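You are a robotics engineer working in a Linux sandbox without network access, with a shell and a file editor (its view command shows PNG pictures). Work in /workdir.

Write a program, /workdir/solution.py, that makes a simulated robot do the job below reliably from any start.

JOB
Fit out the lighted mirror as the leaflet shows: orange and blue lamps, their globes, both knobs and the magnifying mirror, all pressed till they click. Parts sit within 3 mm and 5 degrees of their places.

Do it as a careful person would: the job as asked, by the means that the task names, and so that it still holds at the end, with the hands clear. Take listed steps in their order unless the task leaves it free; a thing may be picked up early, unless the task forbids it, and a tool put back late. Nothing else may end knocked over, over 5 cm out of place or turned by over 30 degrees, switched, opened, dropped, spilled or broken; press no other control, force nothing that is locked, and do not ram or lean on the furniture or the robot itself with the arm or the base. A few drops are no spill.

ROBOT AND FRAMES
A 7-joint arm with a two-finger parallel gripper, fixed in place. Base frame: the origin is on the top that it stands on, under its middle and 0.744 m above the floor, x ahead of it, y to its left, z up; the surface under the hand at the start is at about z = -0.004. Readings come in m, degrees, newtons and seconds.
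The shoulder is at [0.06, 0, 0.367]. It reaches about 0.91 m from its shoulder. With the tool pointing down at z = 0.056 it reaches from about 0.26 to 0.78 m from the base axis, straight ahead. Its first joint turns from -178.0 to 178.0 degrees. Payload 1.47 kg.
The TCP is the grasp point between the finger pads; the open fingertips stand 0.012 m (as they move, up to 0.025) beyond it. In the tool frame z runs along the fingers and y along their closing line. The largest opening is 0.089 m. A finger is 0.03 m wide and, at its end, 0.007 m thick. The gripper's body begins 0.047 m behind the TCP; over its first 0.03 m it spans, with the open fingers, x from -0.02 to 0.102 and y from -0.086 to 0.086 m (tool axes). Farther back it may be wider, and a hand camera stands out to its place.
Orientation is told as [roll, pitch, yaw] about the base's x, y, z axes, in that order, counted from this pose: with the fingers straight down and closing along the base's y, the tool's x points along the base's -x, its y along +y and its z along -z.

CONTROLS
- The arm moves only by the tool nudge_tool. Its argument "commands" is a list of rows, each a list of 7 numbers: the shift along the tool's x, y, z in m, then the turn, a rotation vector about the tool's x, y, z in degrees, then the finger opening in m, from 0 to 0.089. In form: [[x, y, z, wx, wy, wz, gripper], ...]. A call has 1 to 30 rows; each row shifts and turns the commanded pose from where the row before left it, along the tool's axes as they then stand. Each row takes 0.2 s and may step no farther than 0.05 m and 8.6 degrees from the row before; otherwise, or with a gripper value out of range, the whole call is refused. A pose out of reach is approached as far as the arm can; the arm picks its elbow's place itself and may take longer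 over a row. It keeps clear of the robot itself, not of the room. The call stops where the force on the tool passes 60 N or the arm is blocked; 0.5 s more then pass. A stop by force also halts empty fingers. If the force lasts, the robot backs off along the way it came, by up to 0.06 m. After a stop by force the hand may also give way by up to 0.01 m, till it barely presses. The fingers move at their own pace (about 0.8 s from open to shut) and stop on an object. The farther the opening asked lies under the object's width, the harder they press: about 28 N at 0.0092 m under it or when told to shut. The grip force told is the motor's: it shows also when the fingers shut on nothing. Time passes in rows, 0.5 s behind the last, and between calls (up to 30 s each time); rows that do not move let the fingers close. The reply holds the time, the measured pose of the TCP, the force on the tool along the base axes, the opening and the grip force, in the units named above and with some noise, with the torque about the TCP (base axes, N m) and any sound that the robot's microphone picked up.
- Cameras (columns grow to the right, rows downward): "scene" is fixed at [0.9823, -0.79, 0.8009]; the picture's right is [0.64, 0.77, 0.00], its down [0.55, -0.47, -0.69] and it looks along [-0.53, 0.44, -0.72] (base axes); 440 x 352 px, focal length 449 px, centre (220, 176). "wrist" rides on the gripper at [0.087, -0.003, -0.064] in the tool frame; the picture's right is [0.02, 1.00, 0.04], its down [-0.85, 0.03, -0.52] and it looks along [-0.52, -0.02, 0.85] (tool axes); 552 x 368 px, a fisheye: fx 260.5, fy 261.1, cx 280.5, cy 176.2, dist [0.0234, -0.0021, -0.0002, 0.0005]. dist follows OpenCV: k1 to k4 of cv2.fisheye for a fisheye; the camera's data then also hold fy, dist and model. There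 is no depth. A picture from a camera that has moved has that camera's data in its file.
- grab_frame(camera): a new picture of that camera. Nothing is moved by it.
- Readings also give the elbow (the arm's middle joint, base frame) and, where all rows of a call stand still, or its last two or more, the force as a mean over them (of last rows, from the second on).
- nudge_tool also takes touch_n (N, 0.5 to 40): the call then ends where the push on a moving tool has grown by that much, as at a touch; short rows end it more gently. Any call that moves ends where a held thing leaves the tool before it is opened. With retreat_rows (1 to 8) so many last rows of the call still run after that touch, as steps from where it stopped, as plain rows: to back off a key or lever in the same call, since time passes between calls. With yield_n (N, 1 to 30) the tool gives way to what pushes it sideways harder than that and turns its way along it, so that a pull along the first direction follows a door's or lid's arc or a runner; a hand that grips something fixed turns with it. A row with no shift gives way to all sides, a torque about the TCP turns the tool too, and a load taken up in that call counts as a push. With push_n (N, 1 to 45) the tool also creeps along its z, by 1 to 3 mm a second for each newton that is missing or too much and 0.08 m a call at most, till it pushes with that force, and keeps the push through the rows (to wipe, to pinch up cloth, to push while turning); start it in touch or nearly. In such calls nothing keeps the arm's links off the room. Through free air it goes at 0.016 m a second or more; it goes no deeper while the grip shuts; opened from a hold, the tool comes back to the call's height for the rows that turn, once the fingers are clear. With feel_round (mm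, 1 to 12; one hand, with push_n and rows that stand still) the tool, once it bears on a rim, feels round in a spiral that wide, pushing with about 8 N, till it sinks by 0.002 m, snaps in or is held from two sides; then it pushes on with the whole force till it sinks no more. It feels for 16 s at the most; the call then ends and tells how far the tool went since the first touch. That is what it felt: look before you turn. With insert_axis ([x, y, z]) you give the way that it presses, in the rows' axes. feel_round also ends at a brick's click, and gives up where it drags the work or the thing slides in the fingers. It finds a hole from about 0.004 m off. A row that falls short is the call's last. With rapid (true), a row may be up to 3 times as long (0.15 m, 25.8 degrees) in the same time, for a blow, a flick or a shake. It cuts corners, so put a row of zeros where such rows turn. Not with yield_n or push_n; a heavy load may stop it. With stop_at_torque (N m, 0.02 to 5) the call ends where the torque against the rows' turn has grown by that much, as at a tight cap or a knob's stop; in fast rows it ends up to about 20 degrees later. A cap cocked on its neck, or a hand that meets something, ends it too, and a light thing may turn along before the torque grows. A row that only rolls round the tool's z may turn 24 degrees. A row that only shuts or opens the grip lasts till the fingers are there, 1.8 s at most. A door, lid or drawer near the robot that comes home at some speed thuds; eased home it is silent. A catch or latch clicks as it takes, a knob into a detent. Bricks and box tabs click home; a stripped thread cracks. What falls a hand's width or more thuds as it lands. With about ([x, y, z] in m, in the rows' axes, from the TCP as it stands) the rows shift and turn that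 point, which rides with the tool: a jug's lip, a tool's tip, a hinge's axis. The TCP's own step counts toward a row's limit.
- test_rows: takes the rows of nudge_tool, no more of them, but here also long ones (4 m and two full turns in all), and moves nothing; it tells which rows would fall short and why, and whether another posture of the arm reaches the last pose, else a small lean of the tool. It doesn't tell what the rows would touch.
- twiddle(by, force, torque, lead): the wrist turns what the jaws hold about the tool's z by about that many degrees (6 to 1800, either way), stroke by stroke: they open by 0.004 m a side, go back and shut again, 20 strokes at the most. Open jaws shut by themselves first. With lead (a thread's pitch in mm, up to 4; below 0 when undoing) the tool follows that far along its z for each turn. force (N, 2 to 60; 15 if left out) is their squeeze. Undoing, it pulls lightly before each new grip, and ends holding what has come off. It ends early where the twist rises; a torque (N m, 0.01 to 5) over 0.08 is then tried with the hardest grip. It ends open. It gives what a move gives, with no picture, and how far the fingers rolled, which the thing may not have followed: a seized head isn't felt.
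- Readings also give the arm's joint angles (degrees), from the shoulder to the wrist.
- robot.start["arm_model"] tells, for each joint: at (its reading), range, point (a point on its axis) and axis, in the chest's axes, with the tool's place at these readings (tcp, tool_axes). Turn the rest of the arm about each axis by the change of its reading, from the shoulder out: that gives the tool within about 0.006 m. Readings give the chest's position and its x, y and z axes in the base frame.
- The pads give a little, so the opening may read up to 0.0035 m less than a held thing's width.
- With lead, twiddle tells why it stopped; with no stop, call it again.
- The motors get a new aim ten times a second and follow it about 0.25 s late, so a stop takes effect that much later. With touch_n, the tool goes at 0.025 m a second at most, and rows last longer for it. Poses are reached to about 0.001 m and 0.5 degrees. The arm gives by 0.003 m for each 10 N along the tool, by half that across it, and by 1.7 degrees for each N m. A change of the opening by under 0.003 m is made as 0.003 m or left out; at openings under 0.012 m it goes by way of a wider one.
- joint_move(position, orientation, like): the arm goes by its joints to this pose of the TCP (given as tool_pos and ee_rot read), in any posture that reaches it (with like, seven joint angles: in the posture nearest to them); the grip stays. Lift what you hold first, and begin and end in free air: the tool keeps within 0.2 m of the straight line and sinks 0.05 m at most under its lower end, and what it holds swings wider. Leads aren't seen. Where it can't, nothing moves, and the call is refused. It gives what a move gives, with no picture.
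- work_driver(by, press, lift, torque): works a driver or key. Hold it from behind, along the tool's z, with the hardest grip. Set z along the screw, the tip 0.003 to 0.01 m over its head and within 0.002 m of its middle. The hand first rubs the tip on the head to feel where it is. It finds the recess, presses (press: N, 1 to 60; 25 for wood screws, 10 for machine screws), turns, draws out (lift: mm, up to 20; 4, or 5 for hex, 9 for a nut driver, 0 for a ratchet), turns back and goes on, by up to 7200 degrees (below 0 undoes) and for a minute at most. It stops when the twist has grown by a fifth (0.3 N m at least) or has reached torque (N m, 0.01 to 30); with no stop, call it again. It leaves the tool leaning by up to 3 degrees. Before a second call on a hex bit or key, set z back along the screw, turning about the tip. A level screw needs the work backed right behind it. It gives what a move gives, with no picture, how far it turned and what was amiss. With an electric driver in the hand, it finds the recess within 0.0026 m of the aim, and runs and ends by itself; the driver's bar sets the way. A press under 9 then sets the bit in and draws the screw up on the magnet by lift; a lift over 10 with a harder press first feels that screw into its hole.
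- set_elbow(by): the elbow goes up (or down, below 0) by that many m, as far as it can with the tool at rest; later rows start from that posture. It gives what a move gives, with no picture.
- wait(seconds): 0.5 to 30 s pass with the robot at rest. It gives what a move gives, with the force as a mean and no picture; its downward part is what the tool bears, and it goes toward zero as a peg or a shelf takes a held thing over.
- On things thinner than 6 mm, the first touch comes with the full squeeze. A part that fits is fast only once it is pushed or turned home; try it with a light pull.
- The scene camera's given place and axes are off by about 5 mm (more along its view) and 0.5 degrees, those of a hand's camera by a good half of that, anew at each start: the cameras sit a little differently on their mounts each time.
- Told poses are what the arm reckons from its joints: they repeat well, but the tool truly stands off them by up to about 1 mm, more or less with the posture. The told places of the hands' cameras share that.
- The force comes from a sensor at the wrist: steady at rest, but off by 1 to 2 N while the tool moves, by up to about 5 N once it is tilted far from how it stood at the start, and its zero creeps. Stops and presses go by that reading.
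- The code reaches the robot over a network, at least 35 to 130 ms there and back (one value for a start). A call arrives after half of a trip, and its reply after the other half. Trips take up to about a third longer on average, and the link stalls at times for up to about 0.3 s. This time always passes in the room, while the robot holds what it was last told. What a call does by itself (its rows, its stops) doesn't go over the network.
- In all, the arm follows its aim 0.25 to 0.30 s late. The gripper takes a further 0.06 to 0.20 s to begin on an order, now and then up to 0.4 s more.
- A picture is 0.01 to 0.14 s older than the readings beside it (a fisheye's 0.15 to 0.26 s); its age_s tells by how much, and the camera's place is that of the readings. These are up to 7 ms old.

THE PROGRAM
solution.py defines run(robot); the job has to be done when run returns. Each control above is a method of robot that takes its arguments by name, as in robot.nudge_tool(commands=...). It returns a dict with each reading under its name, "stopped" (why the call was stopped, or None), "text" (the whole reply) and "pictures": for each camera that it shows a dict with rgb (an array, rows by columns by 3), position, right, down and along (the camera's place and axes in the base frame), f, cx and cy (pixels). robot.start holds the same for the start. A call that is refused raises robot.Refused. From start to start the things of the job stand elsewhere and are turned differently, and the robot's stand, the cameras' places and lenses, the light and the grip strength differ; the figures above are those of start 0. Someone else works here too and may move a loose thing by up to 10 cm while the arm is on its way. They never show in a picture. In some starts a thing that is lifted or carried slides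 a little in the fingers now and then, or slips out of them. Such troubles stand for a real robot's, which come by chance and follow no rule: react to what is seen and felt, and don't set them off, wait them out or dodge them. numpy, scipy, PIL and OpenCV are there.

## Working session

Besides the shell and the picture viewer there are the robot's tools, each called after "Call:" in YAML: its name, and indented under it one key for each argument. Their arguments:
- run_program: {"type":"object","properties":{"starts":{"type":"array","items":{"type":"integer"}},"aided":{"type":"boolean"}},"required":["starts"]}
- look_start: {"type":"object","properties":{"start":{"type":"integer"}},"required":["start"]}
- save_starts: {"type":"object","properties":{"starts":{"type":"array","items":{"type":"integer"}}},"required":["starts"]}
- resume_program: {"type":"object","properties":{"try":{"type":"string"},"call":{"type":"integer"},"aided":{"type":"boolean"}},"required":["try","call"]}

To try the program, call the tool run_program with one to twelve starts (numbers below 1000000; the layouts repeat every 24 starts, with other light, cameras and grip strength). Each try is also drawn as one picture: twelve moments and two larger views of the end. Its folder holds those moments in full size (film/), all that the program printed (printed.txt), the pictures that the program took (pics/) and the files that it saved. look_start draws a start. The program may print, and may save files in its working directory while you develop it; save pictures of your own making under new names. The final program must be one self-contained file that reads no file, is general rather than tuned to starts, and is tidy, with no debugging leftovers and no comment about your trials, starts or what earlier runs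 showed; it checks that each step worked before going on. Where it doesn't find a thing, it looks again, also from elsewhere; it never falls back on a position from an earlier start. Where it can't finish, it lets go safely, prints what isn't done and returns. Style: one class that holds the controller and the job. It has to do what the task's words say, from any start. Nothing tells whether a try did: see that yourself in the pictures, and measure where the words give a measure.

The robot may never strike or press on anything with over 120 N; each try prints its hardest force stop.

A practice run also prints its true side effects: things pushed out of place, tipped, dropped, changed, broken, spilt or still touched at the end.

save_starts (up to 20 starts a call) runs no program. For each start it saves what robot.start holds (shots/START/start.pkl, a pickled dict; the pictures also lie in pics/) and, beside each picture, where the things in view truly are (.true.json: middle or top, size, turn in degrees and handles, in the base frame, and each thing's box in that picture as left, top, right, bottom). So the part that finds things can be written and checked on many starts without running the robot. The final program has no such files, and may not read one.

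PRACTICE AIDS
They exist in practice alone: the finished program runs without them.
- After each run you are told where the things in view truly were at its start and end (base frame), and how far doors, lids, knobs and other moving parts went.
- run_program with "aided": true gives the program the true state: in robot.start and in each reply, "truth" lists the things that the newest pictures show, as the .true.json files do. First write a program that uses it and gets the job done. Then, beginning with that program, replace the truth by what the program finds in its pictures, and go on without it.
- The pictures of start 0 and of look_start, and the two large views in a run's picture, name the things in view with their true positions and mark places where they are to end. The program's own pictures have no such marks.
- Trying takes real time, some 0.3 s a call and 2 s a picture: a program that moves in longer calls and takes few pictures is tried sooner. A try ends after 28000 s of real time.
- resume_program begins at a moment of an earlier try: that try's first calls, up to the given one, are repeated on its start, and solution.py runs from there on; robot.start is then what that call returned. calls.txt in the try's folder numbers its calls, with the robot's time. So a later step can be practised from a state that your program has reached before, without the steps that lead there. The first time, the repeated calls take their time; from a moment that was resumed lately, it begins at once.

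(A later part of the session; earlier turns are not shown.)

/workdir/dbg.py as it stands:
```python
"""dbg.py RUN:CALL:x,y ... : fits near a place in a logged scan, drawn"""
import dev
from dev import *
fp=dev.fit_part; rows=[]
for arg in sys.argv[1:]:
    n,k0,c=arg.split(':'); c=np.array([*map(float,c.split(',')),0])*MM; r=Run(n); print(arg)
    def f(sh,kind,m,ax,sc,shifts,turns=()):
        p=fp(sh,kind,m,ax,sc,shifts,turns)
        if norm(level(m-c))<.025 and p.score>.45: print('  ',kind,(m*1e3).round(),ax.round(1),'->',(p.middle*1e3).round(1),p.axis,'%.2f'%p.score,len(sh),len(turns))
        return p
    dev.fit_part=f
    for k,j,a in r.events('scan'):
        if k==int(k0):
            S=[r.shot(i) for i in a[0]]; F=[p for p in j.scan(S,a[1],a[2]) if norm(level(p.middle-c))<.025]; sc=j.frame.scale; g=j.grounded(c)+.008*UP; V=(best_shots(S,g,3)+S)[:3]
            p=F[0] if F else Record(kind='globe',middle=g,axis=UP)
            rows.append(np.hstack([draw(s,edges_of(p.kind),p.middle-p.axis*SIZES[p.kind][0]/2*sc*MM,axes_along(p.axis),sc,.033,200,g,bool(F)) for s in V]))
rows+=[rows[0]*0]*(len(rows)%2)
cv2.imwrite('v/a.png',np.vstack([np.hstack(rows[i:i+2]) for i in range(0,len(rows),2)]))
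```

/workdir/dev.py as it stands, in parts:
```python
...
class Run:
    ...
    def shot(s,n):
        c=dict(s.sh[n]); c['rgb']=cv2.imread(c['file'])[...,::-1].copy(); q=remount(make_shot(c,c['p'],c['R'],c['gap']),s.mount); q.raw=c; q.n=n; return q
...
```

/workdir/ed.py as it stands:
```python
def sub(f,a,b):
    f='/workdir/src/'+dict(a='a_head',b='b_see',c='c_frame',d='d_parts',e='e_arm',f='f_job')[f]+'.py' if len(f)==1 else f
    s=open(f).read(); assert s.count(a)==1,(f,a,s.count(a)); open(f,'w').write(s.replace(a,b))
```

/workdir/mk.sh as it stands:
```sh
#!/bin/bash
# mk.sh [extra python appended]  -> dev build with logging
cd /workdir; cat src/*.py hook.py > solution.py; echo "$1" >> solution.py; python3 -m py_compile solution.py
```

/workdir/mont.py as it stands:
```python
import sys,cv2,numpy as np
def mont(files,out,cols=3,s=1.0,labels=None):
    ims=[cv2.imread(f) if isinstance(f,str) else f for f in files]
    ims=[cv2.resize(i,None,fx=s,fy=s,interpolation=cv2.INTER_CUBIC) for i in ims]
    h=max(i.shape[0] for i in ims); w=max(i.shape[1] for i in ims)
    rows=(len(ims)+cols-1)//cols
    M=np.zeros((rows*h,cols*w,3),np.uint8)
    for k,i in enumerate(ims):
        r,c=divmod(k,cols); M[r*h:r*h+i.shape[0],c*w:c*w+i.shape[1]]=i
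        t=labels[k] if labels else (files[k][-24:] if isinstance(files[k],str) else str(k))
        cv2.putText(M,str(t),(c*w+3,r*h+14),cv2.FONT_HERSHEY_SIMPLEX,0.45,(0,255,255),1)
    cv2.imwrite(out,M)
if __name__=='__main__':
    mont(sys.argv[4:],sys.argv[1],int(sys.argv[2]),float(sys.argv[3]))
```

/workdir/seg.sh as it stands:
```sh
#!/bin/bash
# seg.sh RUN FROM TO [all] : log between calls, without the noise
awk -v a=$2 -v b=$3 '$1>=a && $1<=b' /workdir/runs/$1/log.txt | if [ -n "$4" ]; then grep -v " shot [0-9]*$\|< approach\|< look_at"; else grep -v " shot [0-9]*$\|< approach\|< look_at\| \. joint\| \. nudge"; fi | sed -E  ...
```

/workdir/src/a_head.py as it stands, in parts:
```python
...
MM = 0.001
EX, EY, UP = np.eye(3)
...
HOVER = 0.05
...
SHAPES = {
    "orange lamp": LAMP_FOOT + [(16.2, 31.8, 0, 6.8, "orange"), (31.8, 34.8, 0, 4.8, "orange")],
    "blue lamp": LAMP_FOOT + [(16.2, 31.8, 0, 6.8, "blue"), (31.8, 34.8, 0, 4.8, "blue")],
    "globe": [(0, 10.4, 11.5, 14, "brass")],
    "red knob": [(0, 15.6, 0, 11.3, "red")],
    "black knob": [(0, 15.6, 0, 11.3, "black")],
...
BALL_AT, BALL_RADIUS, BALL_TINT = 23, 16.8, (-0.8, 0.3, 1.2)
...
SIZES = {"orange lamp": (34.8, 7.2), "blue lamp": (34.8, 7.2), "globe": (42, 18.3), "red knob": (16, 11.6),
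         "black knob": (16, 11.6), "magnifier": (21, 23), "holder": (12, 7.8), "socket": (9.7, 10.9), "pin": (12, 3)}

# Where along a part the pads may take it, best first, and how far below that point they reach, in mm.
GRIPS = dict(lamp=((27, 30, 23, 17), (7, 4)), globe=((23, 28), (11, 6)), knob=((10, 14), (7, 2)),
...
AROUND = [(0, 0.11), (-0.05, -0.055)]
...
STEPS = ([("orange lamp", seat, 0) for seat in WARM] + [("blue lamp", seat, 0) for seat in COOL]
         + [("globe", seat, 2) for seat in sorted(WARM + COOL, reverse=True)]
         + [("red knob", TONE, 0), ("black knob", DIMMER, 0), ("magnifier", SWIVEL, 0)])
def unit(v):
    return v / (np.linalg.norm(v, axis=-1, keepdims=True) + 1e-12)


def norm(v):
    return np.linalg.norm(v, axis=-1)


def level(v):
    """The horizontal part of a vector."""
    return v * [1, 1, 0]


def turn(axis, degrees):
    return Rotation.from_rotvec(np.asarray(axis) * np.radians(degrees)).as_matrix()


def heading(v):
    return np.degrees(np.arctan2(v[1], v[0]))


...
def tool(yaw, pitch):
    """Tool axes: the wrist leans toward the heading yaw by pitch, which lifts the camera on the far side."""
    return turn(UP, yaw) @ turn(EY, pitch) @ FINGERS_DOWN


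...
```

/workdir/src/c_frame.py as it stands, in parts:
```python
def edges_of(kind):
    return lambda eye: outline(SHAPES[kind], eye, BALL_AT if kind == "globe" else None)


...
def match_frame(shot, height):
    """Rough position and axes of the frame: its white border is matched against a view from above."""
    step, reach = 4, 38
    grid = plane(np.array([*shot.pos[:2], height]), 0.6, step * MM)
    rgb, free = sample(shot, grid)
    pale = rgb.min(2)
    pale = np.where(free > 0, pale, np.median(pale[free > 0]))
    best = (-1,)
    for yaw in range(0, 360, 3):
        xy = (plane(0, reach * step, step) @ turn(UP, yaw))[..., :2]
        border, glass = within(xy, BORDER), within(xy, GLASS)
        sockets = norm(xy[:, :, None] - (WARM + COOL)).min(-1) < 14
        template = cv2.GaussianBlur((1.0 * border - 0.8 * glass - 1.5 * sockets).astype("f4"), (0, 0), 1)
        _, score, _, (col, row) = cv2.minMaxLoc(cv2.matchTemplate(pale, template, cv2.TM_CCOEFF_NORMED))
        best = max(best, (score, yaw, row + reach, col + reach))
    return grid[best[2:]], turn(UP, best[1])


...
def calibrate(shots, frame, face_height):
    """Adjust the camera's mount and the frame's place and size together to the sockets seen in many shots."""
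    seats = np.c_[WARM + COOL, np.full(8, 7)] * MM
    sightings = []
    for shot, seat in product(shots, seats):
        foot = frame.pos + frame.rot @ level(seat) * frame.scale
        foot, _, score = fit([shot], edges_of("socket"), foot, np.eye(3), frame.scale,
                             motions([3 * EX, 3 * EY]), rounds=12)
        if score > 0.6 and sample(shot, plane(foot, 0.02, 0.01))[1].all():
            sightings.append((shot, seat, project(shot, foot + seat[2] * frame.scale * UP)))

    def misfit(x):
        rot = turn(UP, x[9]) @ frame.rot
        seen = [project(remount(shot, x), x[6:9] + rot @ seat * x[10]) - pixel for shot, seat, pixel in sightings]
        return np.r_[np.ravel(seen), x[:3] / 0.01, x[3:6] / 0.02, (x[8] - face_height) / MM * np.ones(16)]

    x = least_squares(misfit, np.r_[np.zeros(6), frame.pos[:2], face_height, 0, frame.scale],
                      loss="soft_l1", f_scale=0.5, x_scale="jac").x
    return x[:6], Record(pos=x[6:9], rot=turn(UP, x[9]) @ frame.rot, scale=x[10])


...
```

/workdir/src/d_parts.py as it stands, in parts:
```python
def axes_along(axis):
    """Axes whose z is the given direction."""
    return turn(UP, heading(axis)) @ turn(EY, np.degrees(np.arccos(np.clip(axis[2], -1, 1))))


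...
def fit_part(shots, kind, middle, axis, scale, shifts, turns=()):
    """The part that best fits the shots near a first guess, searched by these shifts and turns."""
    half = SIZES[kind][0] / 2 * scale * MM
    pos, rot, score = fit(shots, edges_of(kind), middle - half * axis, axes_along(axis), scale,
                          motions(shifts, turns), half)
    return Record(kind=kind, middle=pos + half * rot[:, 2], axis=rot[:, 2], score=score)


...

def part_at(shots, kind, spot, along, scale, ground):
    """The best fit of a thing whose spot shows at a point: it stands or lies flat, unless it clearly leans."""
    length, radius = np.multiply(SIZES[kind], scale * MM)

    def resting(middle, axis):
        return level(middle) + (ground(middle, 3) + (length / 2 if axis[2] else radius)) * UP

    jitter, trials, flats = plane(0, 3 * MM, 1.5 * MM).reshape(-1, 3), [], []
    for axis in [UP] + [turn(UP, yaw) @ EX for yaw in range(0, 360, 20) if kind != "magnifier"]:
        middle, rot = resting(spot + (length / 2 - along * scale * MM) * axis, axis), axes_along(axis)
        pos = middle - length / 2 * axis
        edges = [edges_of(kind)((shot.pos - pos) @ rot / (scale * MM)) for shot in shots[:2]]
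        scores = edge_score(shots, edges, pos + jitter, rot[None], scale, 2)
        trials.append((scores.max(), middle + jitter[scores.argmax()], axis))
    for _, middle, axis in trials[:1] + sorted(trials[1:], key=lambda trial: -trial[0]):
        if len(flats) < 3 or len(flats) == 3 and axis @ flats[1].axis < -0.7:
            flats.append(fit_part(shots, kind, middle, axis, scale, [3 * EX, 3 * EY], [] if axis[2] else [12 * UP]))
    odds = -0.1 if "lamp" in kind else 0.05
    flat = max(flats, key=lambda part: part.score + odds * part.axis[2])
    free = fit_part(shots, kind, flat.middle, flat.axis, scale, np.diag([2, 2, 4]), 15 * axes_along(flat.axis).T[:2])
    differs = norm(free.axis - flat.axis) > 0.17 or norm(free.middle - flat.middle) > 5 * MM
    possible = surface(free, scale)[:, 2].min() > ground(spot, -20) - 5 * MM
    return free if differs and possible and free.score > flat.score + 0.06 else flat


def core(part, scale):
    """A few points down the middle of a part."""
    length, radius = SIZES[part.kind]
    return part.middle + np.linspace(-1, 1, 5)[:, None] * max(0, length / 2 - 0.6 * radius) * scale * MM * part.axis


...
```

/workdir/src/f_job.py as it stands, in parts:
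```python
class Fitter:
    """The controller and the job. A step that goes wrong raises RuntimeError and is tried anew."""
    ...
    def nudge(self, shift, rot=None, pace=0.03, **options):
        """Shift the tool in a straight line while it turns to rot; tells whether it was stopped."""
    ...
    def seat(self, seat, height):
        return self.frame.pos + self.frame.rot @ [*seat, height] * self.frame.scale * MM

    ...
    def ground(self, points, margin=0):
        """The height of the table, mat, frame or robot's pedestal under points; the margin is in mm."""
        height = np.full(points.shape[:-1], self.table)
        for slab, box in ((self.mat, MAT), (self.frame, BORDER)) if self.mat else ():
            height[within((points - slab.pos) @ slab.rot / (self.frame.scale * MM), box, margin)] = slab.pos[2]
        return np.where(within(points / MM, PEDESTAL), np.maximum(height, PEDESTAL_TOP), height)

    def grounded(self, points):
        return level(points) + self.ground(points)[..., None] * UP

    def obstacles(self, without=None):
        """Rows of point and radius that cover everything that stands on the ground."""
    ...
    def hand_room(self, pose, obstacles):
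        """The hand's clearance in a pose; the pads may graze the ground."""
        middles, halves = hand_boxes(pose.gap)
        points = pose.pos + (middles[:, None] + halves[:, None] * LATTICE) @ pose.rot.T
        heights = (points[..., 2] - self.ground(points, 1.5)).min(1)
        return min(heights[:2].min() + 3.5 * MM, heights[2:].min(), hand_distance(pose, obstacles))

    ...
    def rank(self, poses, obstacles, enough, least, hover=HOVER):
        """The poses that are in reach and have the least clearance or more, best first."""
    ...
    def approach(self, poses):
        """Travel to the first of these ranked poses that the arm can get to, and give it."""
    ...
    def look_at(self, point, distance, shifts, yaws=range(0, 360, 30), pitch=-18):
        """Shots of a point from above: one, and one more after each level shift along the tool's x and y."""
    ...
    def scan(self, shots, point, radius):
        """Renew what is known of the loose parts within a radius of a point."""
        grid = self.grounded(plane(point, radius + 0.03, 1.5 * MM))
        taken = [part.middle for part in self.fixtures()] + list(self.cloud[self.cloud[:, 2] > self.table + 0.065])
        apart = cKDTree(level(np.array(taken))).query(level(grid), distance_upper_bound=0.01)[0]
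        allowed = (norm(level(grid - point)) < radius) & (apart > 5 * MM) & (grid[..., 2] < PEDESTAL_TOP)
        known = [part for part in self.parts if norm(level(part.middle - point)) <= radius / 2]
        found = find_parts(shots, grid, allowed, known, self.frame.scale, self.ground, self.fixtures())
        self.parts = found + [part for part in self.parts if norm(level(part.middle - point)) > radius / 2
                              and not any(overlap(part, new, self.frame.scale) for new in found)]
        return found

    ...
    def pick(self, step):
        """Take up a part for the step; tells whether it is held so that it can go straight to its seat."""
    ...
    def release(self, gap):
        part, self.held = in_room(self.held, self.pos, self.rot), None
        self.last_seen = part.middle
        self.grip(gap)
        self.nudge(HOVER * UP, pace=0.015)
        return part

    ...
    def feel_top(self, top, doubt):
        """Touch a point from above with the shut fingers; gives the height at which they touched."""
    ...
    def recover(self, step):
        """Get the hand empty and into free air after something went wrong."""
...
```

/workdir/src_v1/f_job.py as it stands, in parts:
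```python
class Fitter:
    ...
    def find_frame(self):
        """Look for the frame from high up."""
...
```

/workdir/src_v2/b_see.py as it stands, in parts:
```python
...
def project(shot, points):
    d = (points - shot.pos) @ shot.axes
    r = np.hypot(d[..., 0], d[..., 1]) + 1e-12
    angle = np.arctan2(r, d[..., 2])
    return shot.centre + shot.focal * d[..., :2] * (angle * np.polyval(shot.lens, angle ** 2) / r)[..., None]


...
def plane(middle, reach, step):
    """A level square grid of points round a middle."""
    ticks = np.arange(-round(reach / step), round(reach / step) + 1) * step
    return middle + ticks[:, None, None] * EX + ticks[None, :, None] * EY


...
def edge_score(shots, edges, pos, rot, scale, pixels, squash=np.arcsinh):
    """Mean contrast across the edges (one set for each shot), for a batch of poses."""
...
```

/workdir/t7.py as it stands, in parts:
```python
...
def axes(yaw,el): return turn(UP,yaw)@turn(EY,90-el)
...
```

```bash
cd /workdir && cat > e3.py <<'EOF'
from ed import sub
sub('a','''# Where along a part the pads''','''# The tilts at which a part can come to rest.
RESTS = dict(lamp=(0, 90), globe=(0, 80, 91), knob=(0, 90, 180), magnifier=(0, 36, 90, 180))

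# Where along a part the pads''')
s=open('src/d_parts.py').read()
a=s.index('def part_at'); b=s.index('def core')
s=s[:a]+'''def rest_height(kind, axis, scale):
    """How high a part's middle is over the ground that it touches."""
    half, radius = SIZES[kind][0] / 2, SIZES[kind][1]
    depths = [tube[3] * norm(level(axis)) - (s - half) * axis[2] for tube in SHAPES[kind] for s in tube[:2]]
    return max(depths + [radius - (BALL_AT - half) * axis[2]] * (kind == "globe")) * scale * MM


def part_at(shots, kind, spot, along, scale, ground):
    """The best fit of a part whose spot shows at a point: it rests on the ground, unless it clearly leans."""
    half, jitter = SIZES[kind][0] / 2 * scale * MM, plane(0, 3 * MM, 1.5 * MM).reshape(-1, 3)
    fits = []
    for tilt in RESTS[kind.split()[-1]]:
        trials = []
        for yaw in range(0, 360, 20) if tilt % 180 else [0]:
            rot = turn(UP, yaw) @ turn(EY, tilt)
            middle = level(spot + (half - along * scale * MM) * rot[:, 2])
            middle[2] = ground(middle, 3) + rest_height(kind, rot[:, 2], scale)
            pos = middle - half * rot[:, 2]
            edges = [edges_of(kind)((shot.pos - pos) @ rot / (scale * MM)) for shot in shots[:2]]
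            scores = edge_score(shots, edges, pos + jitter, rot[None], scale, 2)
            trials.append((scores.max(), middle + jitter[scores.argmax()], rot[:, 2]))
        best, *others = sorted(trials, key=lambda trial: -trial[0])
        reversed_ = [trial for trial in others[1:] if unit(level(trial[2])) @ unit(level(best[2])) < -0.7]
        fits += [fit_part(shots, kind, middle, axis, scale, [3 * EX, 3 * EY], [12 * UP] * bool(others))
                 for _, middle, axis in [best] + others[:1] + reversed_[:1]]
    odds = -0.1 if "lamp" in kind else 0.05
    rest = max(fits, key=lambda part: part.score + odds * (part.axis[2] > 0.99))
    free = fit_part(shots, kind, rest.middle, rest.axis, scale, np.diag([2, 2, 4]), 15 * axes_along(rest.axis).T[:2])
    differs = norm(free.axis - rest.axis) > 0.17 or norm(free.middle - rest.middle) > 5 * MM
    possible = free.middle[2] - rest_height(kind, free.axis, scale) > ground(spot, -20) - 4 * MM
    return free if differs and possible and free.score > rest.score + 0.06 else rest


'''+s[b:]
open('src/d_parts.py','w').write(s)
sub('f','''norm(level(part.middle - point)) <= radius / 2]''','''norm(level(part.middle - point)) < radius]''')
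sub('f','''        heights = (points[..., 2] - self.ground(points, 1.5)).min(1)''','''        heights = (points[..., 2] - (self.ground(points, 1.5) + self.ground(points, 4)) / 2).min(1)''')
EOF
python3 e3.py; cat ev.py; cat > t33.py <<'EOF'
import dev
from dev import *
src=open('src/c_frame.py').read().replace('return grid[best[2:]], turn(UP, best[1])','return grid[best[2:]], best[1], best[0]'); exec(src)
for n in sys.argv[1:]:
    r=Run(n); ks=sorted(r.sh); F=r.ev[-1][2]['frame']; out=[]
    for k in ks[:1]+ks[1:10:3]:
        s=r.shot(k); p,y,sc=match_frame(s,.03); out.append('%d/%d:%.2f'%(norm(level(p-F.pos))*1e3,(y-heading(F.rot[:,0])+180)%360-180,sc))
    s=r.shot(ks[0]); rows,cols=np.indices(s.free.shape); c=project(s,F.pos); s.free[np.hypot(cols-c[0],rows-c[1])<70]=0; out.append('masked %.2f'%match_frame(s,.03)[2])
    print(n,*out)
EOF
python3 t33.py 029_start2 029_start4 029_start6 029_start7 028_start9 028_start18 026_start1 026_start12 026_start15 026_start22
```

```text
"""ev.py survey|close RUN.. : redo logged scans with the current code and compare with the truth"""
import os; os.environ['OMP_NUM_THREADS']=os.environ['OPENBLAS_NUM_THREADS']='1'
from dev import *
from multiprocessing import Pool
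NAME={'warm lamp':'orange lamp','cool lamp':'blue lamp','lamp globe':'globe'}
def kind_of(t):
    n=t['name']; return NAME.get(n) or ('magnifier' if 'magn' in n else 'red knob' if 'tone' in n else 'black knob' if 'dimmer' in n else None)
def work(name):
    cv2.setNumThreads(1); r=Run(name); out=[]; rows=[]
    for n,j,a in r.events('scan'):
        if (a[2]>.3)!=(sys.argv[1]=='survey'): continue
        S=[r.shot(k) for k in a[0]]; T=[]
        for s in S[::-1]:
            T+=[t for t in s.raw['truth'] if kind_of(t) and all(t['name']!=u['name'] or norm(np.subtract(t['centre'],u['centre']))>.003 for u in T)]
        T=[t for t in T if not any(d[0]==kind_of(t) and norm(j.standing(*d).middle-t['centre'])<.012 for d in j.done)]
        t0=time.time(); F=j.scan(S,a[1],a[2]); used=[]
        for t in T:
            c=np.array(t['centre']); d=norm(level(c-a[1])); m=[p for p in F if p.kind==kind_of(t) and norm(p.middle-c)<.007]; used+=m
            if m:
                p=m[0]; tilt=np.degrees(np.arccos(p.axis[2]))-t['tilt']; rows.append((p.kind,d,*(p.middle-c)*1e3,tilt,(heading(p.axis)-t['yaw'])%180-90 if t['tilt']>40 else 0,p.score,0,t['tilt']))
                if abs(tilt)>(20 if a[2]>.3 else 6): out.append('%d POSE %s %s true tilt %d got %d d%d'%(n,p.kind,c*1e3,t['tilt'],tilt+t['tilt'],d*1e3))
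            elif d<a[2]-.02: out.append('%d MISS %s %s tilt %d d%d'%(n,kind_of(t),c*1e3,t['tilt'],d*1e3))
        out+=['%d FALSE %s %s az%.1f s%.2f'%(n,p.kind,(p.middle*1e3).round(),p.axis[2],p.score) for p in F if not any(p is u for u in used)]
    return name,out,rows
if __name__=='__main__':
    R=[]
    for name,out,rows in Pool(2).map(work,sys.argv[2:],1):
        R+=rows
        for o in out:
            if not ('FALSE' in o and 'az1.0' in o and 'lamp' not in o and float(o[-4:])>(.77 if 'globe' in o else .9)): print(name[-3:],o)
    for k in sorted({r[0] for r in R}):
        X=np.array([r[1:] for r in R if r[0]==k and (r[1]<.02 or sys.argv[1]=='survey')])
        if len(X): print(k,len(X),'mean',X[:,1:6].mean(0),'sd',X[:,1:6].std(0),'score',np.percentile(X[:,6],[0,10,50]))
029_start2 2/0:0.88 3/0:0.62 3/0:0.57 0/0:0.80 masked 0.37
029_start4 2/0:0.52 449/0:0.42 1/0:0.76 646/0:0.39 masked 0.47
029_start6 1/0:0.59 433/-105:0.45 1/0:0.70 2/0:0.84 masked 0.44
029_start7 19/-90:0.47 445/0:0.42 1/0:0.78 3/0:0.67 masked 0.45
028_start9 2/0:0.71 18/-90:0.43 2/0:0.84 3/0:0.71 masked 0.38
028_start18 2/0:0.65 430/-8:0.41 2/0:0.83 1/0:0.76 masked 0.43
026_start1 4/1:0.78 6/1:0.46 2/1:0.80 0/1:0.78 masked 0.48
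026_start12 2/0:0.65 477/11:0.46 1/0:0.73 431/11:0.53 masked 0.49
026_start15 1/0:0.90 467/96:0.43 2/0:0.88 447/0:0.52 masked 0.40
026_start22 4/1:0.83 3/1:0.86 1/1:0.47 2/1:0.39 masked 0.42
```

```bash
cd /workdir && python3 - <<'EOF'
from dev import *
ims=[]
for n,i in (('029_start7',0),('029_start4',0),('026_start12',7),('029_start6',1)):
    r=Run(n); ims.append(cv2.imread(r.sh[sorted(r.sh)[i]]['file']))
cv2.imwrite('v/a.png',np.vstack([np.hstack(ims[:2]),np.hstack(ims[2:])]))
EOF
```

```text
(no output)
```

View /workdir/v/a.png

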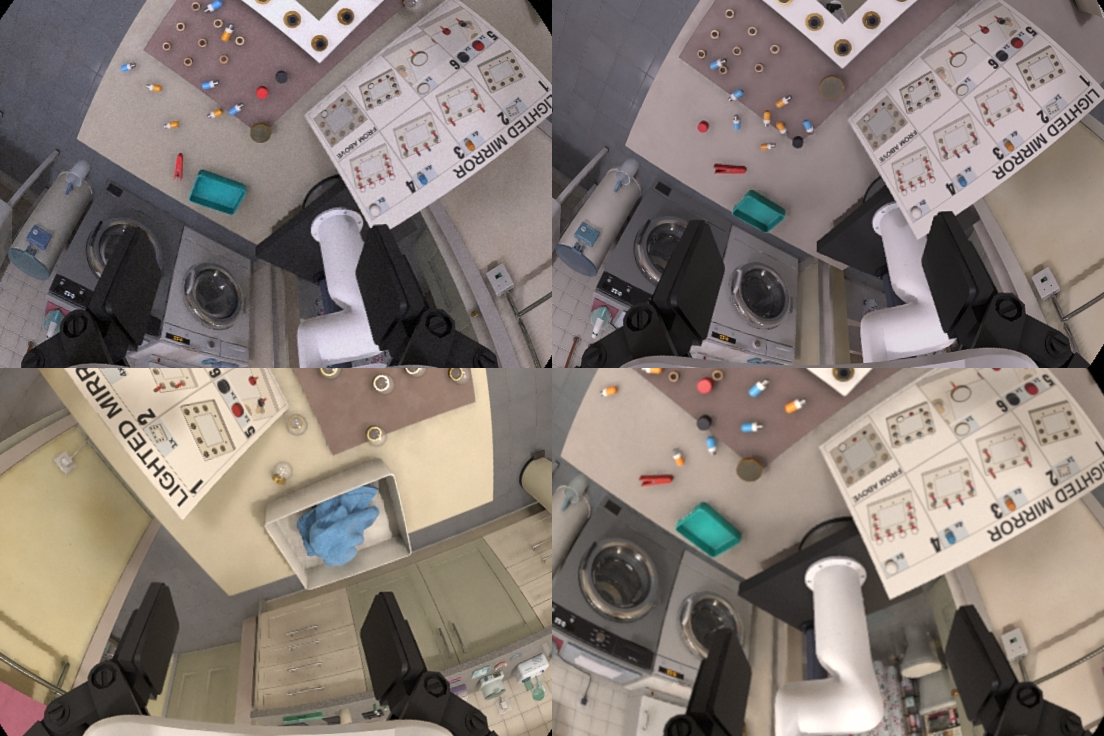

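```bash
cd /workdir && cat > e4.py <<'EOF'
from ed import sub
sub('c','''    """Rough position and axes of the frame: its white border is matched against a view from above."""''','''    """Rough position, axes and score of the frame: its white border is matched against a view from above."""''')
sub('c','return grid[best[2:]], turn(UP, best[1])','return grid[best[2:]], turn(UP, best[1]), best[0]')
sub('f','*match_frame(shots[0], self.frame.pos[2])))','*match_frame(shots[0], self.frame.pos[2])[:2]))')
sub('f','''    def survey(self):
        """Find the frame and the things round it, calibrate the camera, and take stock of the parts."""
        self.nudge(max(0, 0.42 - self.pos[2]) * UP)
        pos, rot = match_frame(self.look_at(np.array([0.42, -0.15, 0]), 0.55, [], [160, 130, 190])[0], 0.03)
''','''    def find_frame(self):
        """Look over the table from high up, place by place, till the frame shows; gives its position and axes."""
        self.nudge(max(0, 0.42 - self.pos[2]) * UP)
        for reach, bearing in product((0.52, 0.62, 0.42), (-30, -55, -5, 20, 45)):
            with suppress(RuntimeError):
                shots = self.look_at(turn(UP, bearing) @ EX * reach, 0.55, [], [bearing + 180], pitch=-25)
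                pos, rot, score = match_frame(shots[0], 0.03)
                if score > 0.65:
                    return pos, rot
        raise RuntimeError("the mirror frame isn't to be found")

    def survey(self):
        """Find the frame and the things round it, calibrate the camera, and take stock of the parts."""
        pos, rot = self.find_frame()
''')
sub('f','''        self.mount, self.frame = calibrate(shots, self.frame, self.feel_top(self.seat((0, 80), 0), 15 * MM))
        self.nudge(HOVER * UP)
''','''        for doubt in (25 * MM, 4 * MM):
            self.frame.pos[2] = self.feel_top(self.seat((0, 80), 0), doubt)
            self.nudge(HOVER * UP)
        self.mount, self.frame = calibrate(shots, self.frame)
''')
sub('c','def calibrate(shots, frame, face_height):','def calibrate(shots, frame):')
sub('c','(x[8] - face_height)','(x[8] - frame.pos[2])')
sub('c','frame.pos[:2], face_height, 0,','frame.pos, 0,')
EOF
python3 e4.py; grep -n "> feel_top" -m1 -A8 runs/029_start7/log.txt | cut -c1-140; time python3 ev.py close 029_start2 029_start7 | tail -40
```

```text
73:  52   59   > feel_top [ 376.9 -353.9   13.1] 0.015
74-  53   60    . nudge [ 554.5 -235.8  170.7] F [-0.1 -0.2  0.5] g0.0   
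75-  53   60    > approach [pose[ 376.9 -353.9   37.4] yaw45 pitch0 roll0 gap0 cost0.4 room19.4..24]
76-  54   62     . joint [ 376.9 -354.2   87.5] F [-0.4 -0.5 -0.1] g0.0 [-50  26   1 127  -2  26  88]  
77-  54   62    < approach pose[ 376.9 -353.9   37.4] yaw45 pitch0 roll0 gap0 cost0.4 room19.4
78-  55   63    . nudge [ 376.9 -354.    51.8] F [0.5 0.  0.4] g0.0   
79-  56   66    . nudge [ 376.8 -354.    48. ] F [-0.2  0.3  0.8] g0.0   STOP
80-  56   66   < feel_top 0.0237
81-  57   71   . nudge [ 376.  -353.2   97.6] F [0.  0.  0.3] g0.0   
rt2 215 FALSE black knob [520. -26.   8.] az1.0 s0.90
rt2 333 FALSE black knob [520. -25.   8.] az1.0 s0.83
rt2 373 FALSE blue lamp [436.  -6.  -1.] az0.0 s0.63
rt2 424 MISS blue lamp [442. -15.   7.] tilt 91 d78
rt2 466 POSE blue lamp [442. -15.   7.] true tilt 91 got 99 d58
rt2 611 MISS globe [ 282. -389.   21.] tilt 0 d87
rt2 611 FALSE black knob [ 284. -391.    5.] az-0.3 s0.82
rt2 755 POSE globe [ 302. -554.   21.] true tilt 0 got 80 d113
rt2 755 FALSE globe [ 381. -709.   13.] az0.3 s0.87
rt2 814 FALSE globe [ 379. -712.    9.] az0.3 s0.84
rt2 900 FALSE globe [428. -49.  19.] az-0.0 s0.89
rt2 900 FALSE magnifier [348. -84.  11.] az1.0 s0.89
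rt2 909 FALSE magnifier [348. -84.  11.] az1.0 s0.89
rt2 909 FALSE globe [427. -49.  19.] az-0.0 s0.89
rt2 1081 POSE globe [ 539. -677.   21.] true tilt 0 got 10 d1
rt2 1172 FALSE globe [ 347. -375.   22.] az0.8 s0.77
rt2 1181 FALSE black knob [ 284. -391.    4.] az0.9 s0.81
rt2 1290 FALSE black knob [520. -26.   8.] az1.0 s0.89
rt7 555 FALSE globe [ 465. -698.    9.] az0.2 s0.67
rt7 641 POSE globe [ 375. -659.   20.] true tilt 0 got 80 d124
rt7 1088 MISS globe [ 330. -559.   17.] tilt 79 d75
rt7 1205 FALSE magnifier [326. -39.  10.] az1.0 s0.88
rt7 1205 FALSE black knob [ 371. -158.    7.] az1.0 s0.88
blue lamp 8 mean [-0.07  0.02  0.1  -0.23 -0.06] sd [0.42 0.44 0.46 2.02 4.64] score [0.72 0.74 0.78]
globe 19 mean [ 0.29  0.04  0.28  0.53 -1.49] sd [0.56 0.94 0.58 2.28 5.02] score [0.75 0.77 0.84]
orange lamp 9 mean [-0.41 -0.33  0.23 -1.    1.01] sd [0.52 0.6  0.4  0.   5.32] score [0.72 0.73 0.78]
real	2m41.549s
user	4m58.239s
sys	0m0.284s
```

```bash
cd /workdir && cat > e5.py <<'EOF'
from ed import sub
sub('f','''        for doubt in (25 * MM, 4 * MM):
            self.frame.pos[2] = self.feel_top(self.seat((0, 80), 0), doubt)
            self.nudge(HOVER * UP)
        self.mount, self.frame = calibrate(shots, self.frame)
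''','''        face = self.seat((0, 80), 0)
        for doubt in (25 * MM, 4 * MM):
            face[2] = self.feel_top(face, doubt)
            self.nudge(HOVER * UP)
        self.mount, self.frame = calibrate(shots, self.frame, face[2])
''')
sub('c','def calibrate(shots, frame):','def calibrate(shots, frame, face_height):')
sub('c','(x[8] - frame.pos[2])','(x[8] - face_height)')
sub('c','frame.pos, 0, frame.scale]','frame.pos[:2], face_height, 0, frame.scale]')
sub('dbg.py','p.score>.45','p.score>.66')
EOF
python3 e5.py; python3 dbg.py 029_start2:1081:539,-677 029_start2:1181:283,-390 029_start2:1172:347,-375 029_start2:814:380,-710 029_start7:1088:330,-559 029_start2:373:440,-12 | sed -E 's/ +/ /g' | sort -u -s -k1,30 | head -0;  python3 dbg.py 029_start2:1081:539,-677 029_start2:1181:283,-390 029_start2:1172:347,-375 029_start2:814:380,-710 029_start7:1088:330,-559 029_start2:373:440,-12 | sed -E 's/ +/ /g; s/\[[^>]*->//' | uniq | head -50; ./seg.sh 029_start2 1160 1215 | grep -v "approach"
```

```text
029_start2:1081:539,-677
 globe  [ 538.8 -675.9 21.7] [0. 0. 1.] 0.75 3 0
 globe  [ 538.8 -677.5 20.8] [ 0. -0.08 1. ] 0.81 3 2
 globe  [ 538.6 -680.3 19.5] [-0.02 -0.17 0.98] 0.81 3 2
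 globe  [ 539.1 -677.2 21. ] [-0.09 -0.76 0.64] 0.66 3 2
 globe  [ 539.1 -676.6 21.3] [-0.1 -0.76 0.64] 0.66 3 2
 globe  [ 537.8 -686.3 14.6] [-0.09 -0.8 0.6 ] 0.68 3 2
029_start2:1181:283,-390
 globe  [ 283.9 -389.7 21.7] [0. 0. 1.] 0.75 3 0
 globe  [ 283.3 -388.9 20.8] [0.04 0.02 1. ] 0.76 3 2
 globe  [ 278.7 -381.6 15. ] [-0.58 0.75 0.33] 0.67 3 2
 globe  [ 280.6 -386.6 15.6] [-0.44 0.4 0.81] 0.69 3 2
 globe  [ 276.8 -387.1 16.8] [-0.76 0.43 0.48] 0.70 3 2
 black knob  [ 286.3 -394.1 8.5] [0. 0. 1.] 0.66 3 0
 black knob  [ 286.3 -394.1 8.1] [ 0. 0. -1.] 0.66 3 0
 black knob  [ 283.6 -390.8 4.3] [-0.26 0.3 0.92] 0.81 3 2
 globe  [ 277.3 -381.5 14.3] [-0.62 0.7 0.35] 0.69 3 2
029_start2:1172:347,-375
 globe  [ 346.6 -375. 22.4] [-0.53 -0.08 0.85] 0.77 3 2
029_start2:814:380,-710
 globe  [ 379.9 -709.9 10.4] [-0.31 -0.93 0.17] 0.83 3 1
 globe  [ 379.8 -709.9 10.4] [-0.32 -0.93 0.17] 0.83 3 1
 globe  [ 380.1 -709.4 10.8] [-0.33 -0.94 -0.02] 0.67 3 1
 globe  [ 380.2 -709.4 10.8] [-0.32 -0.95 -0.02] 0.67 3 1
 globe  [ 379.3 -711.3 9.4] [-0.31 -0.9 0.29] 0.84 3 2
 globe  [ 379.1 -711.6 8.9] [-0.31 -0.91 0.29] 0.84 3 2
029_start7:1088:330,-559
029_start2:373:440,-12
 blue lamp  [442.1 -14. 7.6] [0.08 1. 0. ] 0.70 3 1
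 blue lamp  [442.1 -14.1 7.6] [0.08 1. 0. ] 0.69 3 1
 blue lamp  [442.3 -15.1 7.9] [ 0.03 0.99 -0.11] 0.68 3 2
 blue lamp  [439.4 -11.2 4.5] [ 0.14 0.99 -0.07] 0.69 3 2
1163 fit fit_frame [ 0.1 -0. 0. ] 0.0deg s0.92
1163 > pick [globe, [106, 24.2], 2]
1163 > locate globe
1163 > look_at [ 511.8 -442.7 25.6] 0.26 [[0, 0.11], [-0.05, -0.055]]
1172 > scan [shot1166, shot1169, shot1172] [ 511.8 -442.7 25.6] 0.2
1172 globe@[ 350.1 -457.3 24.9] ax[-89 -45 7] s0.70 l0.00
1172 > look_at [ 350.1 -457.3 24.9] 0.18 [[0, 0.11], [-0.05, -0.055]]
1181 > scan [shot1175, shot1178, shot1181] [ 350.1 -457.3 24.9] 0.11
1181 black knob@[ 283.5 -390.8 4.3] ax[-26 30 92] s0.81 l0.00
1181 > look_at [ 350.1 -457.3 25.6] 0.26 [[0, 0.11], [-0.05, -0.055]]
1190 > scan [shot1184, shot1187, shot1190] [ 350.1 -457.3 25.6] 0.2
1190 globe@[ 283.6 -389. 21.7] ax[ 0 0 100] s0.76 l0.00
1190 > look_at [ 283.6 -389. 21.7] 0.18 [[0, 0.11], [-0.05, -0.055]]
1199 > scan [shot1193, shot1196, shot1199] [ 283.6 -389. 21.7] 0.11
1199 globe@[ 283.2 -389.3 21.7] ax[ 0 0 100] s0.75 l0.00
1199 < locate [globe@[ 283.2 -389.3 21.7] ax[ 0 0 100] s0.75 l0.00, [shot1193, shot1196, shot1199]]
1203 fit fit_part [-0.1 -0.1 0. ] 0.0deg s0.65
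1203 fit fit_part [-0.1 0. 0. ] 0.0deg s0.74
1203 > take [ 283.1 -389.3 36.9] arr globe@[ 0. 0. 15.2] ax[ 0 0 -100] s0.00 l0.00
1208 < take True
1208 < pick True
1208 > fasten [[globe, [106, 24.2], 2]]
1208 > find_catch [[globe, [106, 24.2], 2]]
1208 > set_in [globe, [106, 24.2], 2]
1208 > hover_over [globe, [106, 24.2], 2]
1213 fit fit_frame [-0. -0.1 0. ] 0.0deg s0.86
1213 < hover_over pose[ 440. -229.3 65.6] yaw-180 pitch0 roll0 gap45 cost0.1 room11.6
```

View /workdir/v/a.png

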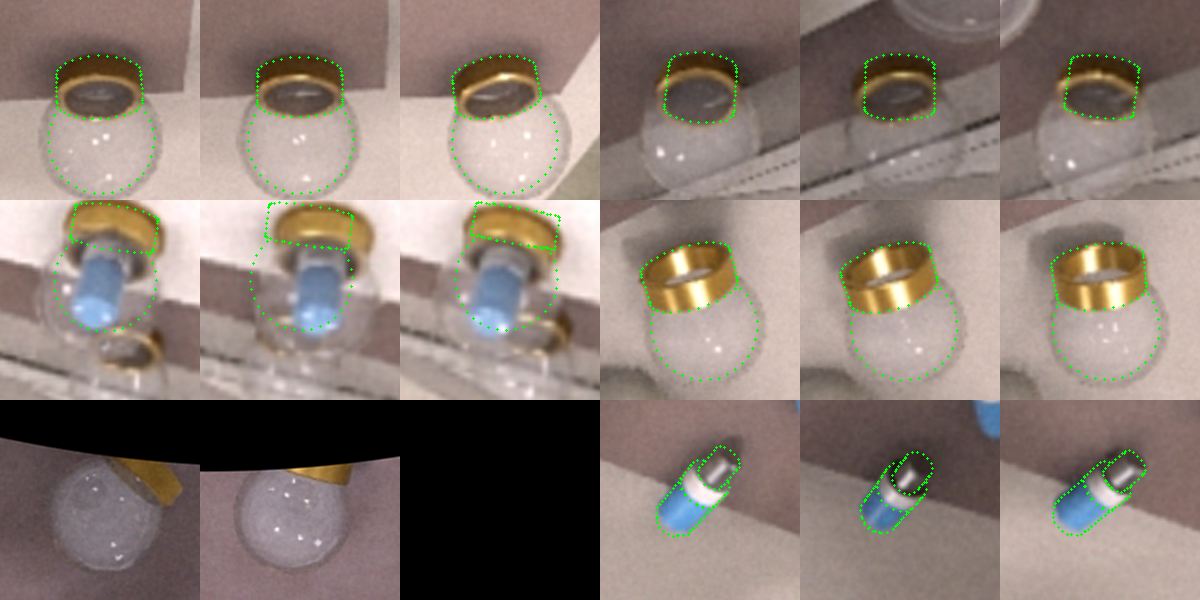

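```bash
cd /workdir && cat > e6.py <<'EOF'
from ed import sub
sub('d','''    possible = free.middle[2] - rest_height(kind, free.axis, scale) > ground(spot, -20) - 4 * MM
    return free if differs and possible and free.score > rest.score + 0.06 else rest
''','''    possible = free.middle[2] - rest_height(kind, free.axis, scale) > ground(spot, -20) - 3 * MM
    free.score -= 0.075
    return free if differs and possible and free.score > rest.score else rest
''')
sub('e','''cost=cost + (pitch / 50) ** 2 + 2 * (1 - reach / MM / depths[0]) + (margin < 6))''','''cost=cost + (pitch / 50) ** 2 + 2 * (1 - reach / MM / depths[0]) + (margin < 6)
                         + 6 * max(0, held.axis[2]))''')
EOF
python3 e6.py; cat > x4.py <<'EOF'
def _run(self):
    self.survey(); rng=np.random.default_rng(int(self.frame.pos[0]*1e6))
    for rep in range(3):
      for step in STEPS[-3:]:
        try:
            self.pick(step)
            ob=self.obstacles(); spots=self.grounded(plane(self.mat.pos,.4,.02).reshape(-1,3))
            spots=spots[(self.ground(spots,50)==self.mat.pos[2])&(self.ground(spots,-60)==self.mat.pos[2])&(norm(spots)<.66)]
            spot=spots[cKDTree(ob[:,:2]).query(spots[:,:2])[0].argmax()]
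            poses=[Record(pos=spot+.075*UP,rot=tool(y,p),gap=.06,cost=rng.random()) for y in range(0,360,30) for p in [rng.uniform(55,85)]]
            self.approach(self.rank(poses,ob,.01,.005,hover=0)); self.release(.07)
            self.scan(self.look_at(spot,.18,AROUND),spot,.11)
        except RuntimeError as e: print(step[0],e); self.recover(step)
Fitter.run=_run
EOF
./mk.sh "$(cat x4.py)"
```

```text
(no output)
```

Call:
run_program:
  starts: [5,8,10,14]
  aided: true

```text
start 5: the program ran to its end; ended at 1308 s after 788 calls; force stops 0; side effects: none; picture: runs/030_start5/film.png
truly, at the start (base frame, m): mirror frame middle [0.493, -0.375, 0.021], turned 87.0 degrees; warm lamp middle [0.412, -0.053, 0.01], turned -50.0 degrees; lamp globe middle [0.573, -0.66, 0.024], turned -169.0 degrees; cool lamp middle [0.399, -0.177, 0.01], turned -127.0 degrees; lamp globe middle [0.353, -0.654, 0.024], turned 18.0 degrees; warm lamp middle [0.464, -0.08, 0.01], turned 86.0 degrees; lamp globe middle [0.479, -0.712, 0.024], turned 80.0 degrees; cool lamp middle [0.547, -0.012, 0.002], turned -1.0 degrees; lamp globe middle [0.49, -0.659, 0.024], turned 24.0 degrees; cool lamp middle [0.596, -0.078, 0.01], turned 64.0 degrees; lamp globe middle [0.353, -0.547, 0.024], turned -54.0 degrees; warm lamp middle [0.358, -0.182, 0.01], turned 141.0 degrees; lamp globe middle [0.192, -0.707, 0.016], turned 15.0 degrees; cool lamp middle [0.57, -0.211, 0.01], turned -68.0 degrees; lamp globe middle [0.227, -0.618, 0.016], turned -178.0 degrees; warm lamp middle [0.618, 0.007, 0.002], turned 48.0 degrees
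truly, at the end (base frame, m): mirror frame middle [0.493, -0.375, 0.021], turned 87.0 degrees; warm lamp middle [0.413, -0.052, 0.01], turned 35.0 degrees; lamp globe middle [0.573, -0.66, 0.024], turned -169.0 degrees; cool lamp middle [0.401, -0.178, 0.01], turned -42.0 degrees; lamp globe middle [0.353, -0.654, 0.024], turned 18.0 degrees; warm lamp middle [0.46, -0.08, 0.01], turned 173.0 degrees; lamp globe middle [0.479, -0.712, 0.024], turned 80.0 degrees; cool lamp middle [0.547, -0.012, 0.002], turned -1.0 degrees; lamp globe middle [0.49, -0.659, 0.024], turned 24.0 degrees; cool lamp middle [0.592, -0.076, 0.01], turned 151.0 degrees; lamp globe middle [0.353, -0.547, 0.024], turned -54.0 degrees; warm lamp middle [0.355, -0.185, 0.01], turned -132.0 degrees; lamp globe middle [0.192, -0.707, 0.016], turned 15.0 degrees; cool lamp middle [0.566, -0.213, 0.01], turned -156.0 degrees; lamp globe middle [0.227, -0.618, 0.016], turned -178.0 degrees; warm lamp middle [0.618, 0.007, 0.002], turned 48.0 degrees
magnifier no magnifier is to be found
calls 788 secs 1587

start 8: the program ran to its end; ended at 1598 s after 966 calls; force stops 0; side effects: vanity tone was dropped, not set down; picture: runs/030_start8/film.png
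truly, at the start (base frame, m): mirror frame middle [0.406, -0.394, 0.025], turned 90.0 degrees; warm lamp middle [0.312, -0.084, 0.013], turned 30.0 degrees; lamp globe middle [0.338, -0.726, 0.028], turned 45.0 degrees; cool lamp middle [0.329, -0.216, 0.013], turned 111.0 degrees; lamp globe middle [0.509, -0.615, 0.028], turned 14.0 degrees; warm lamp middle [0.571, -0.142, 0.013], turned 108.0 degrees; lamp globe middle [0.487, -0.684, 0.028], turned 162.0 degrees; cool lamp middle [0.526, 0.009, 0.005], turned 151.0 degrees; lamp globe middle [0.392, -0.604, 0.028], turned -51.0 degrees; cool lamp middle [0.374, -0.012, 0.005], turned 106.0 degrees; lamp globe middle [0.104, -0.632, 0.02], turned -78.0 degrees; warm lamp middle [0.399, -0.173, 0.013], turned 18.0 degrees; lamp globe middle [0.326, -0.65, 0.028], turned -21.0 degrees; cool lamp middle [0.506, -0.038, 0.005], turned 79.0 degrees; lamp globe middle [0.255, -0.729, 0.028], turned -156.0 degrees; warm lamp middle [0.276, -0.211, 0.013], turned 131.0 degrees
truly, at the end (base frame, m): mirror frame middle [0.406, -0.394, 0.025], turned 90.0 degrees; warm lamp middle [0.312, -0.084, 0.013], turned 30.0 degrees; lamp globe middle [0.338, -0.726, 0.028], turned 45.0 degrees; cool lamp middle [0.329, -0.216, 0.013], turned 111.0 degrees; lamp globe middle [0.509, -0.615, 0.028], turned 14.0 degrees; warm lamp middle [0.571, -0.142, 0.013], turned 110.0 degrees; lamp globe middle [0.487, -0.684, 0.028], turned 162.0 degrees; cool lamp middle [0.526, 0.009, 0.005], turned 151.0 degrees; cool lamp middle [0.374, -0.012, 0.005], turned 106.0 degrees; lamp globe middle [0.104, -0.632, 0.02], turned -78.0 degrees; warm lamp middle [0.399, -0.173, 0.013], turned 18.0 degrees; lamp globe middle [0.326, -0.65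, 0.028], turned -21.0 degrees; cool lamp middle [0.506, -0.038, 0.005], turned 79.0 degrees; lamp globe middle [0.255, -0.729, 0.028], turned -156.0 degrees; warm lamp middle [0.276, -0.211, 0.013], turned 131.0 degrees; dimmer knob middle [0.314, -0.177, 0.014], turned 53.0 degrees
magnifier no magnifier is to be found
magnifier no magnifier is to be found
calls 966 secs 1960

start 10: the program ran to its end; ended at 684 s after 496 calls; force stops 0; side effects: vanity dimmer was dropped, not set down; picture: runs/030_start10/film.png
truly, at the start (base frame, m): mirror frame middle [0.459, -0.312, 0.025], turned 95.0 degrees; warm lamp middle [0.52, -0.052, 0.014], turned -25.0 degrees; lamp globe middle [0.573, -0.605, 0.027], turned 161.0 degrees; cool lamp middle [0.52, -0.083, 0.014], turned 99.0 degrees; lamp globe middle [0.574, -0.556, 0.027], turned 142.0 degrees; warm lamp middle [0.494, 0.067, 0.006], turned 47.0 degrees; lamp globe middle [0.494, -0.578, 0.027], turned -122.0 degrees; cool lamp middle [0.327, 0.075, 0.006], turned -162.0 degrees; lamp globe middle [0.489, -0.509, 0.027], turned -94.0 degrees; cool lamp middle [0.423, 0.059, 0.006], turned 113.0 degrees; lamp globe middle [0.301, -0.494, 0.027], turned -47.0 degrees; warm lamp middle [0.554, 0.099, 0.006], turned 120.0 degrees; lamp globe middle [0.302, -0.354, 0.027], turned -150.0 degrees; cool lamp middle [0.326, -0.081, 0.014], turned -68.0 degrees; lamp globe middle [0.277, -0.598, 0.02], turned 24.0 degrees; warm lamp middle [0.378, 0.034, 0.006], turned -67.0 degrees
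truly, at the end (base frame, m): mirror frame middle [0.459, -0.312, 0.025], turned 95.0 degrees; warm lamp middle [0.52, -0.052, 0.014], turned -25.0 degrees; lamp globe middle [0.573, -0.605, 0.027], turned 161.0 degrees; cool lamp middle [0.52, -0.083, 0.014], turned 99.0 degrees; lamp globe middle [0.574, -0.556, 0.027], turned 142.0 degrees; warm lamp middle [0.494, 0.067, 0.006], turned 47.0 degrees; lamp globe middle [0.494, -0.578, 0.027], turned -122.0 degrees; cool lamp middle [0.327, 0.075, 0.006], turned -162.0 degrees; lamp globe middle [0.494, -0.511, 0.027], turned -90.0 degrees; cool lamp middle [0.423, 0.059, 0.006], turned 113.0 degrees; lamp globe middle [0.301, -0.494, 0.027], turned -47.0 degrees; warm lamp middle [0.554, 0.099, 0.006], turned 120.0 degrees; lamp globe middle [0.302, -0.354, 0.027], turned -150.0 degrees; cool lamp middle [0.326, -0.081, 0.014], turned -68.0 degrees; lamp globe middle [0.277, -0.598, 0.02], turned 24.0 degrees; warm lamp middle [0.378, 0.034, 0.006], turned -67.0 degrees
magnifier there is no room for the fingers
magnifier there is no room for the fingers
calls 496 secs 861

start 14: the program ran to its end; ended at 1052 s after 655 calls; force stops 0; side effects: none; picture: runs/030_start14/film.png
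truly, at the start (base frame, m): mirror frame middle [0.507, -0.373, 0.022], turned 93.0 degrees; warm lamp middle [0.566, 0.05, 0.002], turned 5.0 degrees; lamp globe middle [0.639, -0.611, 0.024], turned -92.0 degrees; cool lamp middle [0.615, 0.028, 0.002], turned 87.0 degrees; lamp globe middle [0.415, -0.549, 0.024], turned 115.0 degrees; warm lamp middle [0.404, -0.071, 0.01], turned -12.0 degrees; lamp globe middle [0.534, -0.654, 0.024], turned 74.0 degrees; cool lamp middle [0.484, 0.064, 0.002], turned 139.0 degrees; lamp globe middle [0.535, -0.587, 0.024], turned -60.0 degrees; cool lamp middle [0.418, 0.041, 0.002], turned -165.0 degrees; lamp globe middle [0.466, -0.636, 0.024], turned 11.0 degrees; warm lamp middle [0.561, -0.197, 0.01], turned 160.0 degrees; lamp globe middle [0.352, -0.335, 0.024], turned -60.0 degrees; cool lamp middle [0.482, -0.042, 0.01], turned -97.0 degrees; lamp globe middle [0.345, -0.446, 0.024], turned 65.0 degrees; warm lamp middle [0.51, -0.119, 0.01], turned -120.0 degrees
truly, at the end (base frame, m): mirror frame middle [0.507, -0.373, 0.022], turned 93.0 degrees; warm lamp middle [0.566, 0.05, 0.002], turned 5.0 degrees; lamp globe middle [0.639, -0.611, 0.024], turned -92.0 degrees; cool lamp middle [0.615, 0.028, 0.002], turned 87.0 degrees; lamp globe middle [0.415, -0.549, 0.024], turned 115.0 degrees; warm lamp middle [0.405, -0.067, 0.01], turned 76.0 degrees; lamp globe middle [0.534, -0.654, 0.024], turned 74.0 degrees; cool lamp middle [0.484, 0.064, 0.002], turned 139.0 degrees; lamp globe middle [0.535, -0.587, 0.024], turned -60.0 degrees; cool lamp middle [0.418, 0.041, 0.002], turned -165.0 degrees; lamp globe middle [0.466, -0.636, 0.024], turned 11.0 degrees; warm lamp middle [0.562, -0.193, 0.01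], turned 72.0 degrees; lamp globe middle [0.352, -0.335, 0.024], turned -60.0 degrees; cool lamp middle [0.478, -0.042, 0.01], turned 175.0 degrees; lamp globe middle [0.345, -0.446, 0.024], turned 65.0 degrees; warm lamp middle [0.51, -0.119, 0.01], turned -173.0 degrees
magnifier the part isn't where it was
black knob the fingers didn't get down to the part
calls 655 secs 1282
```

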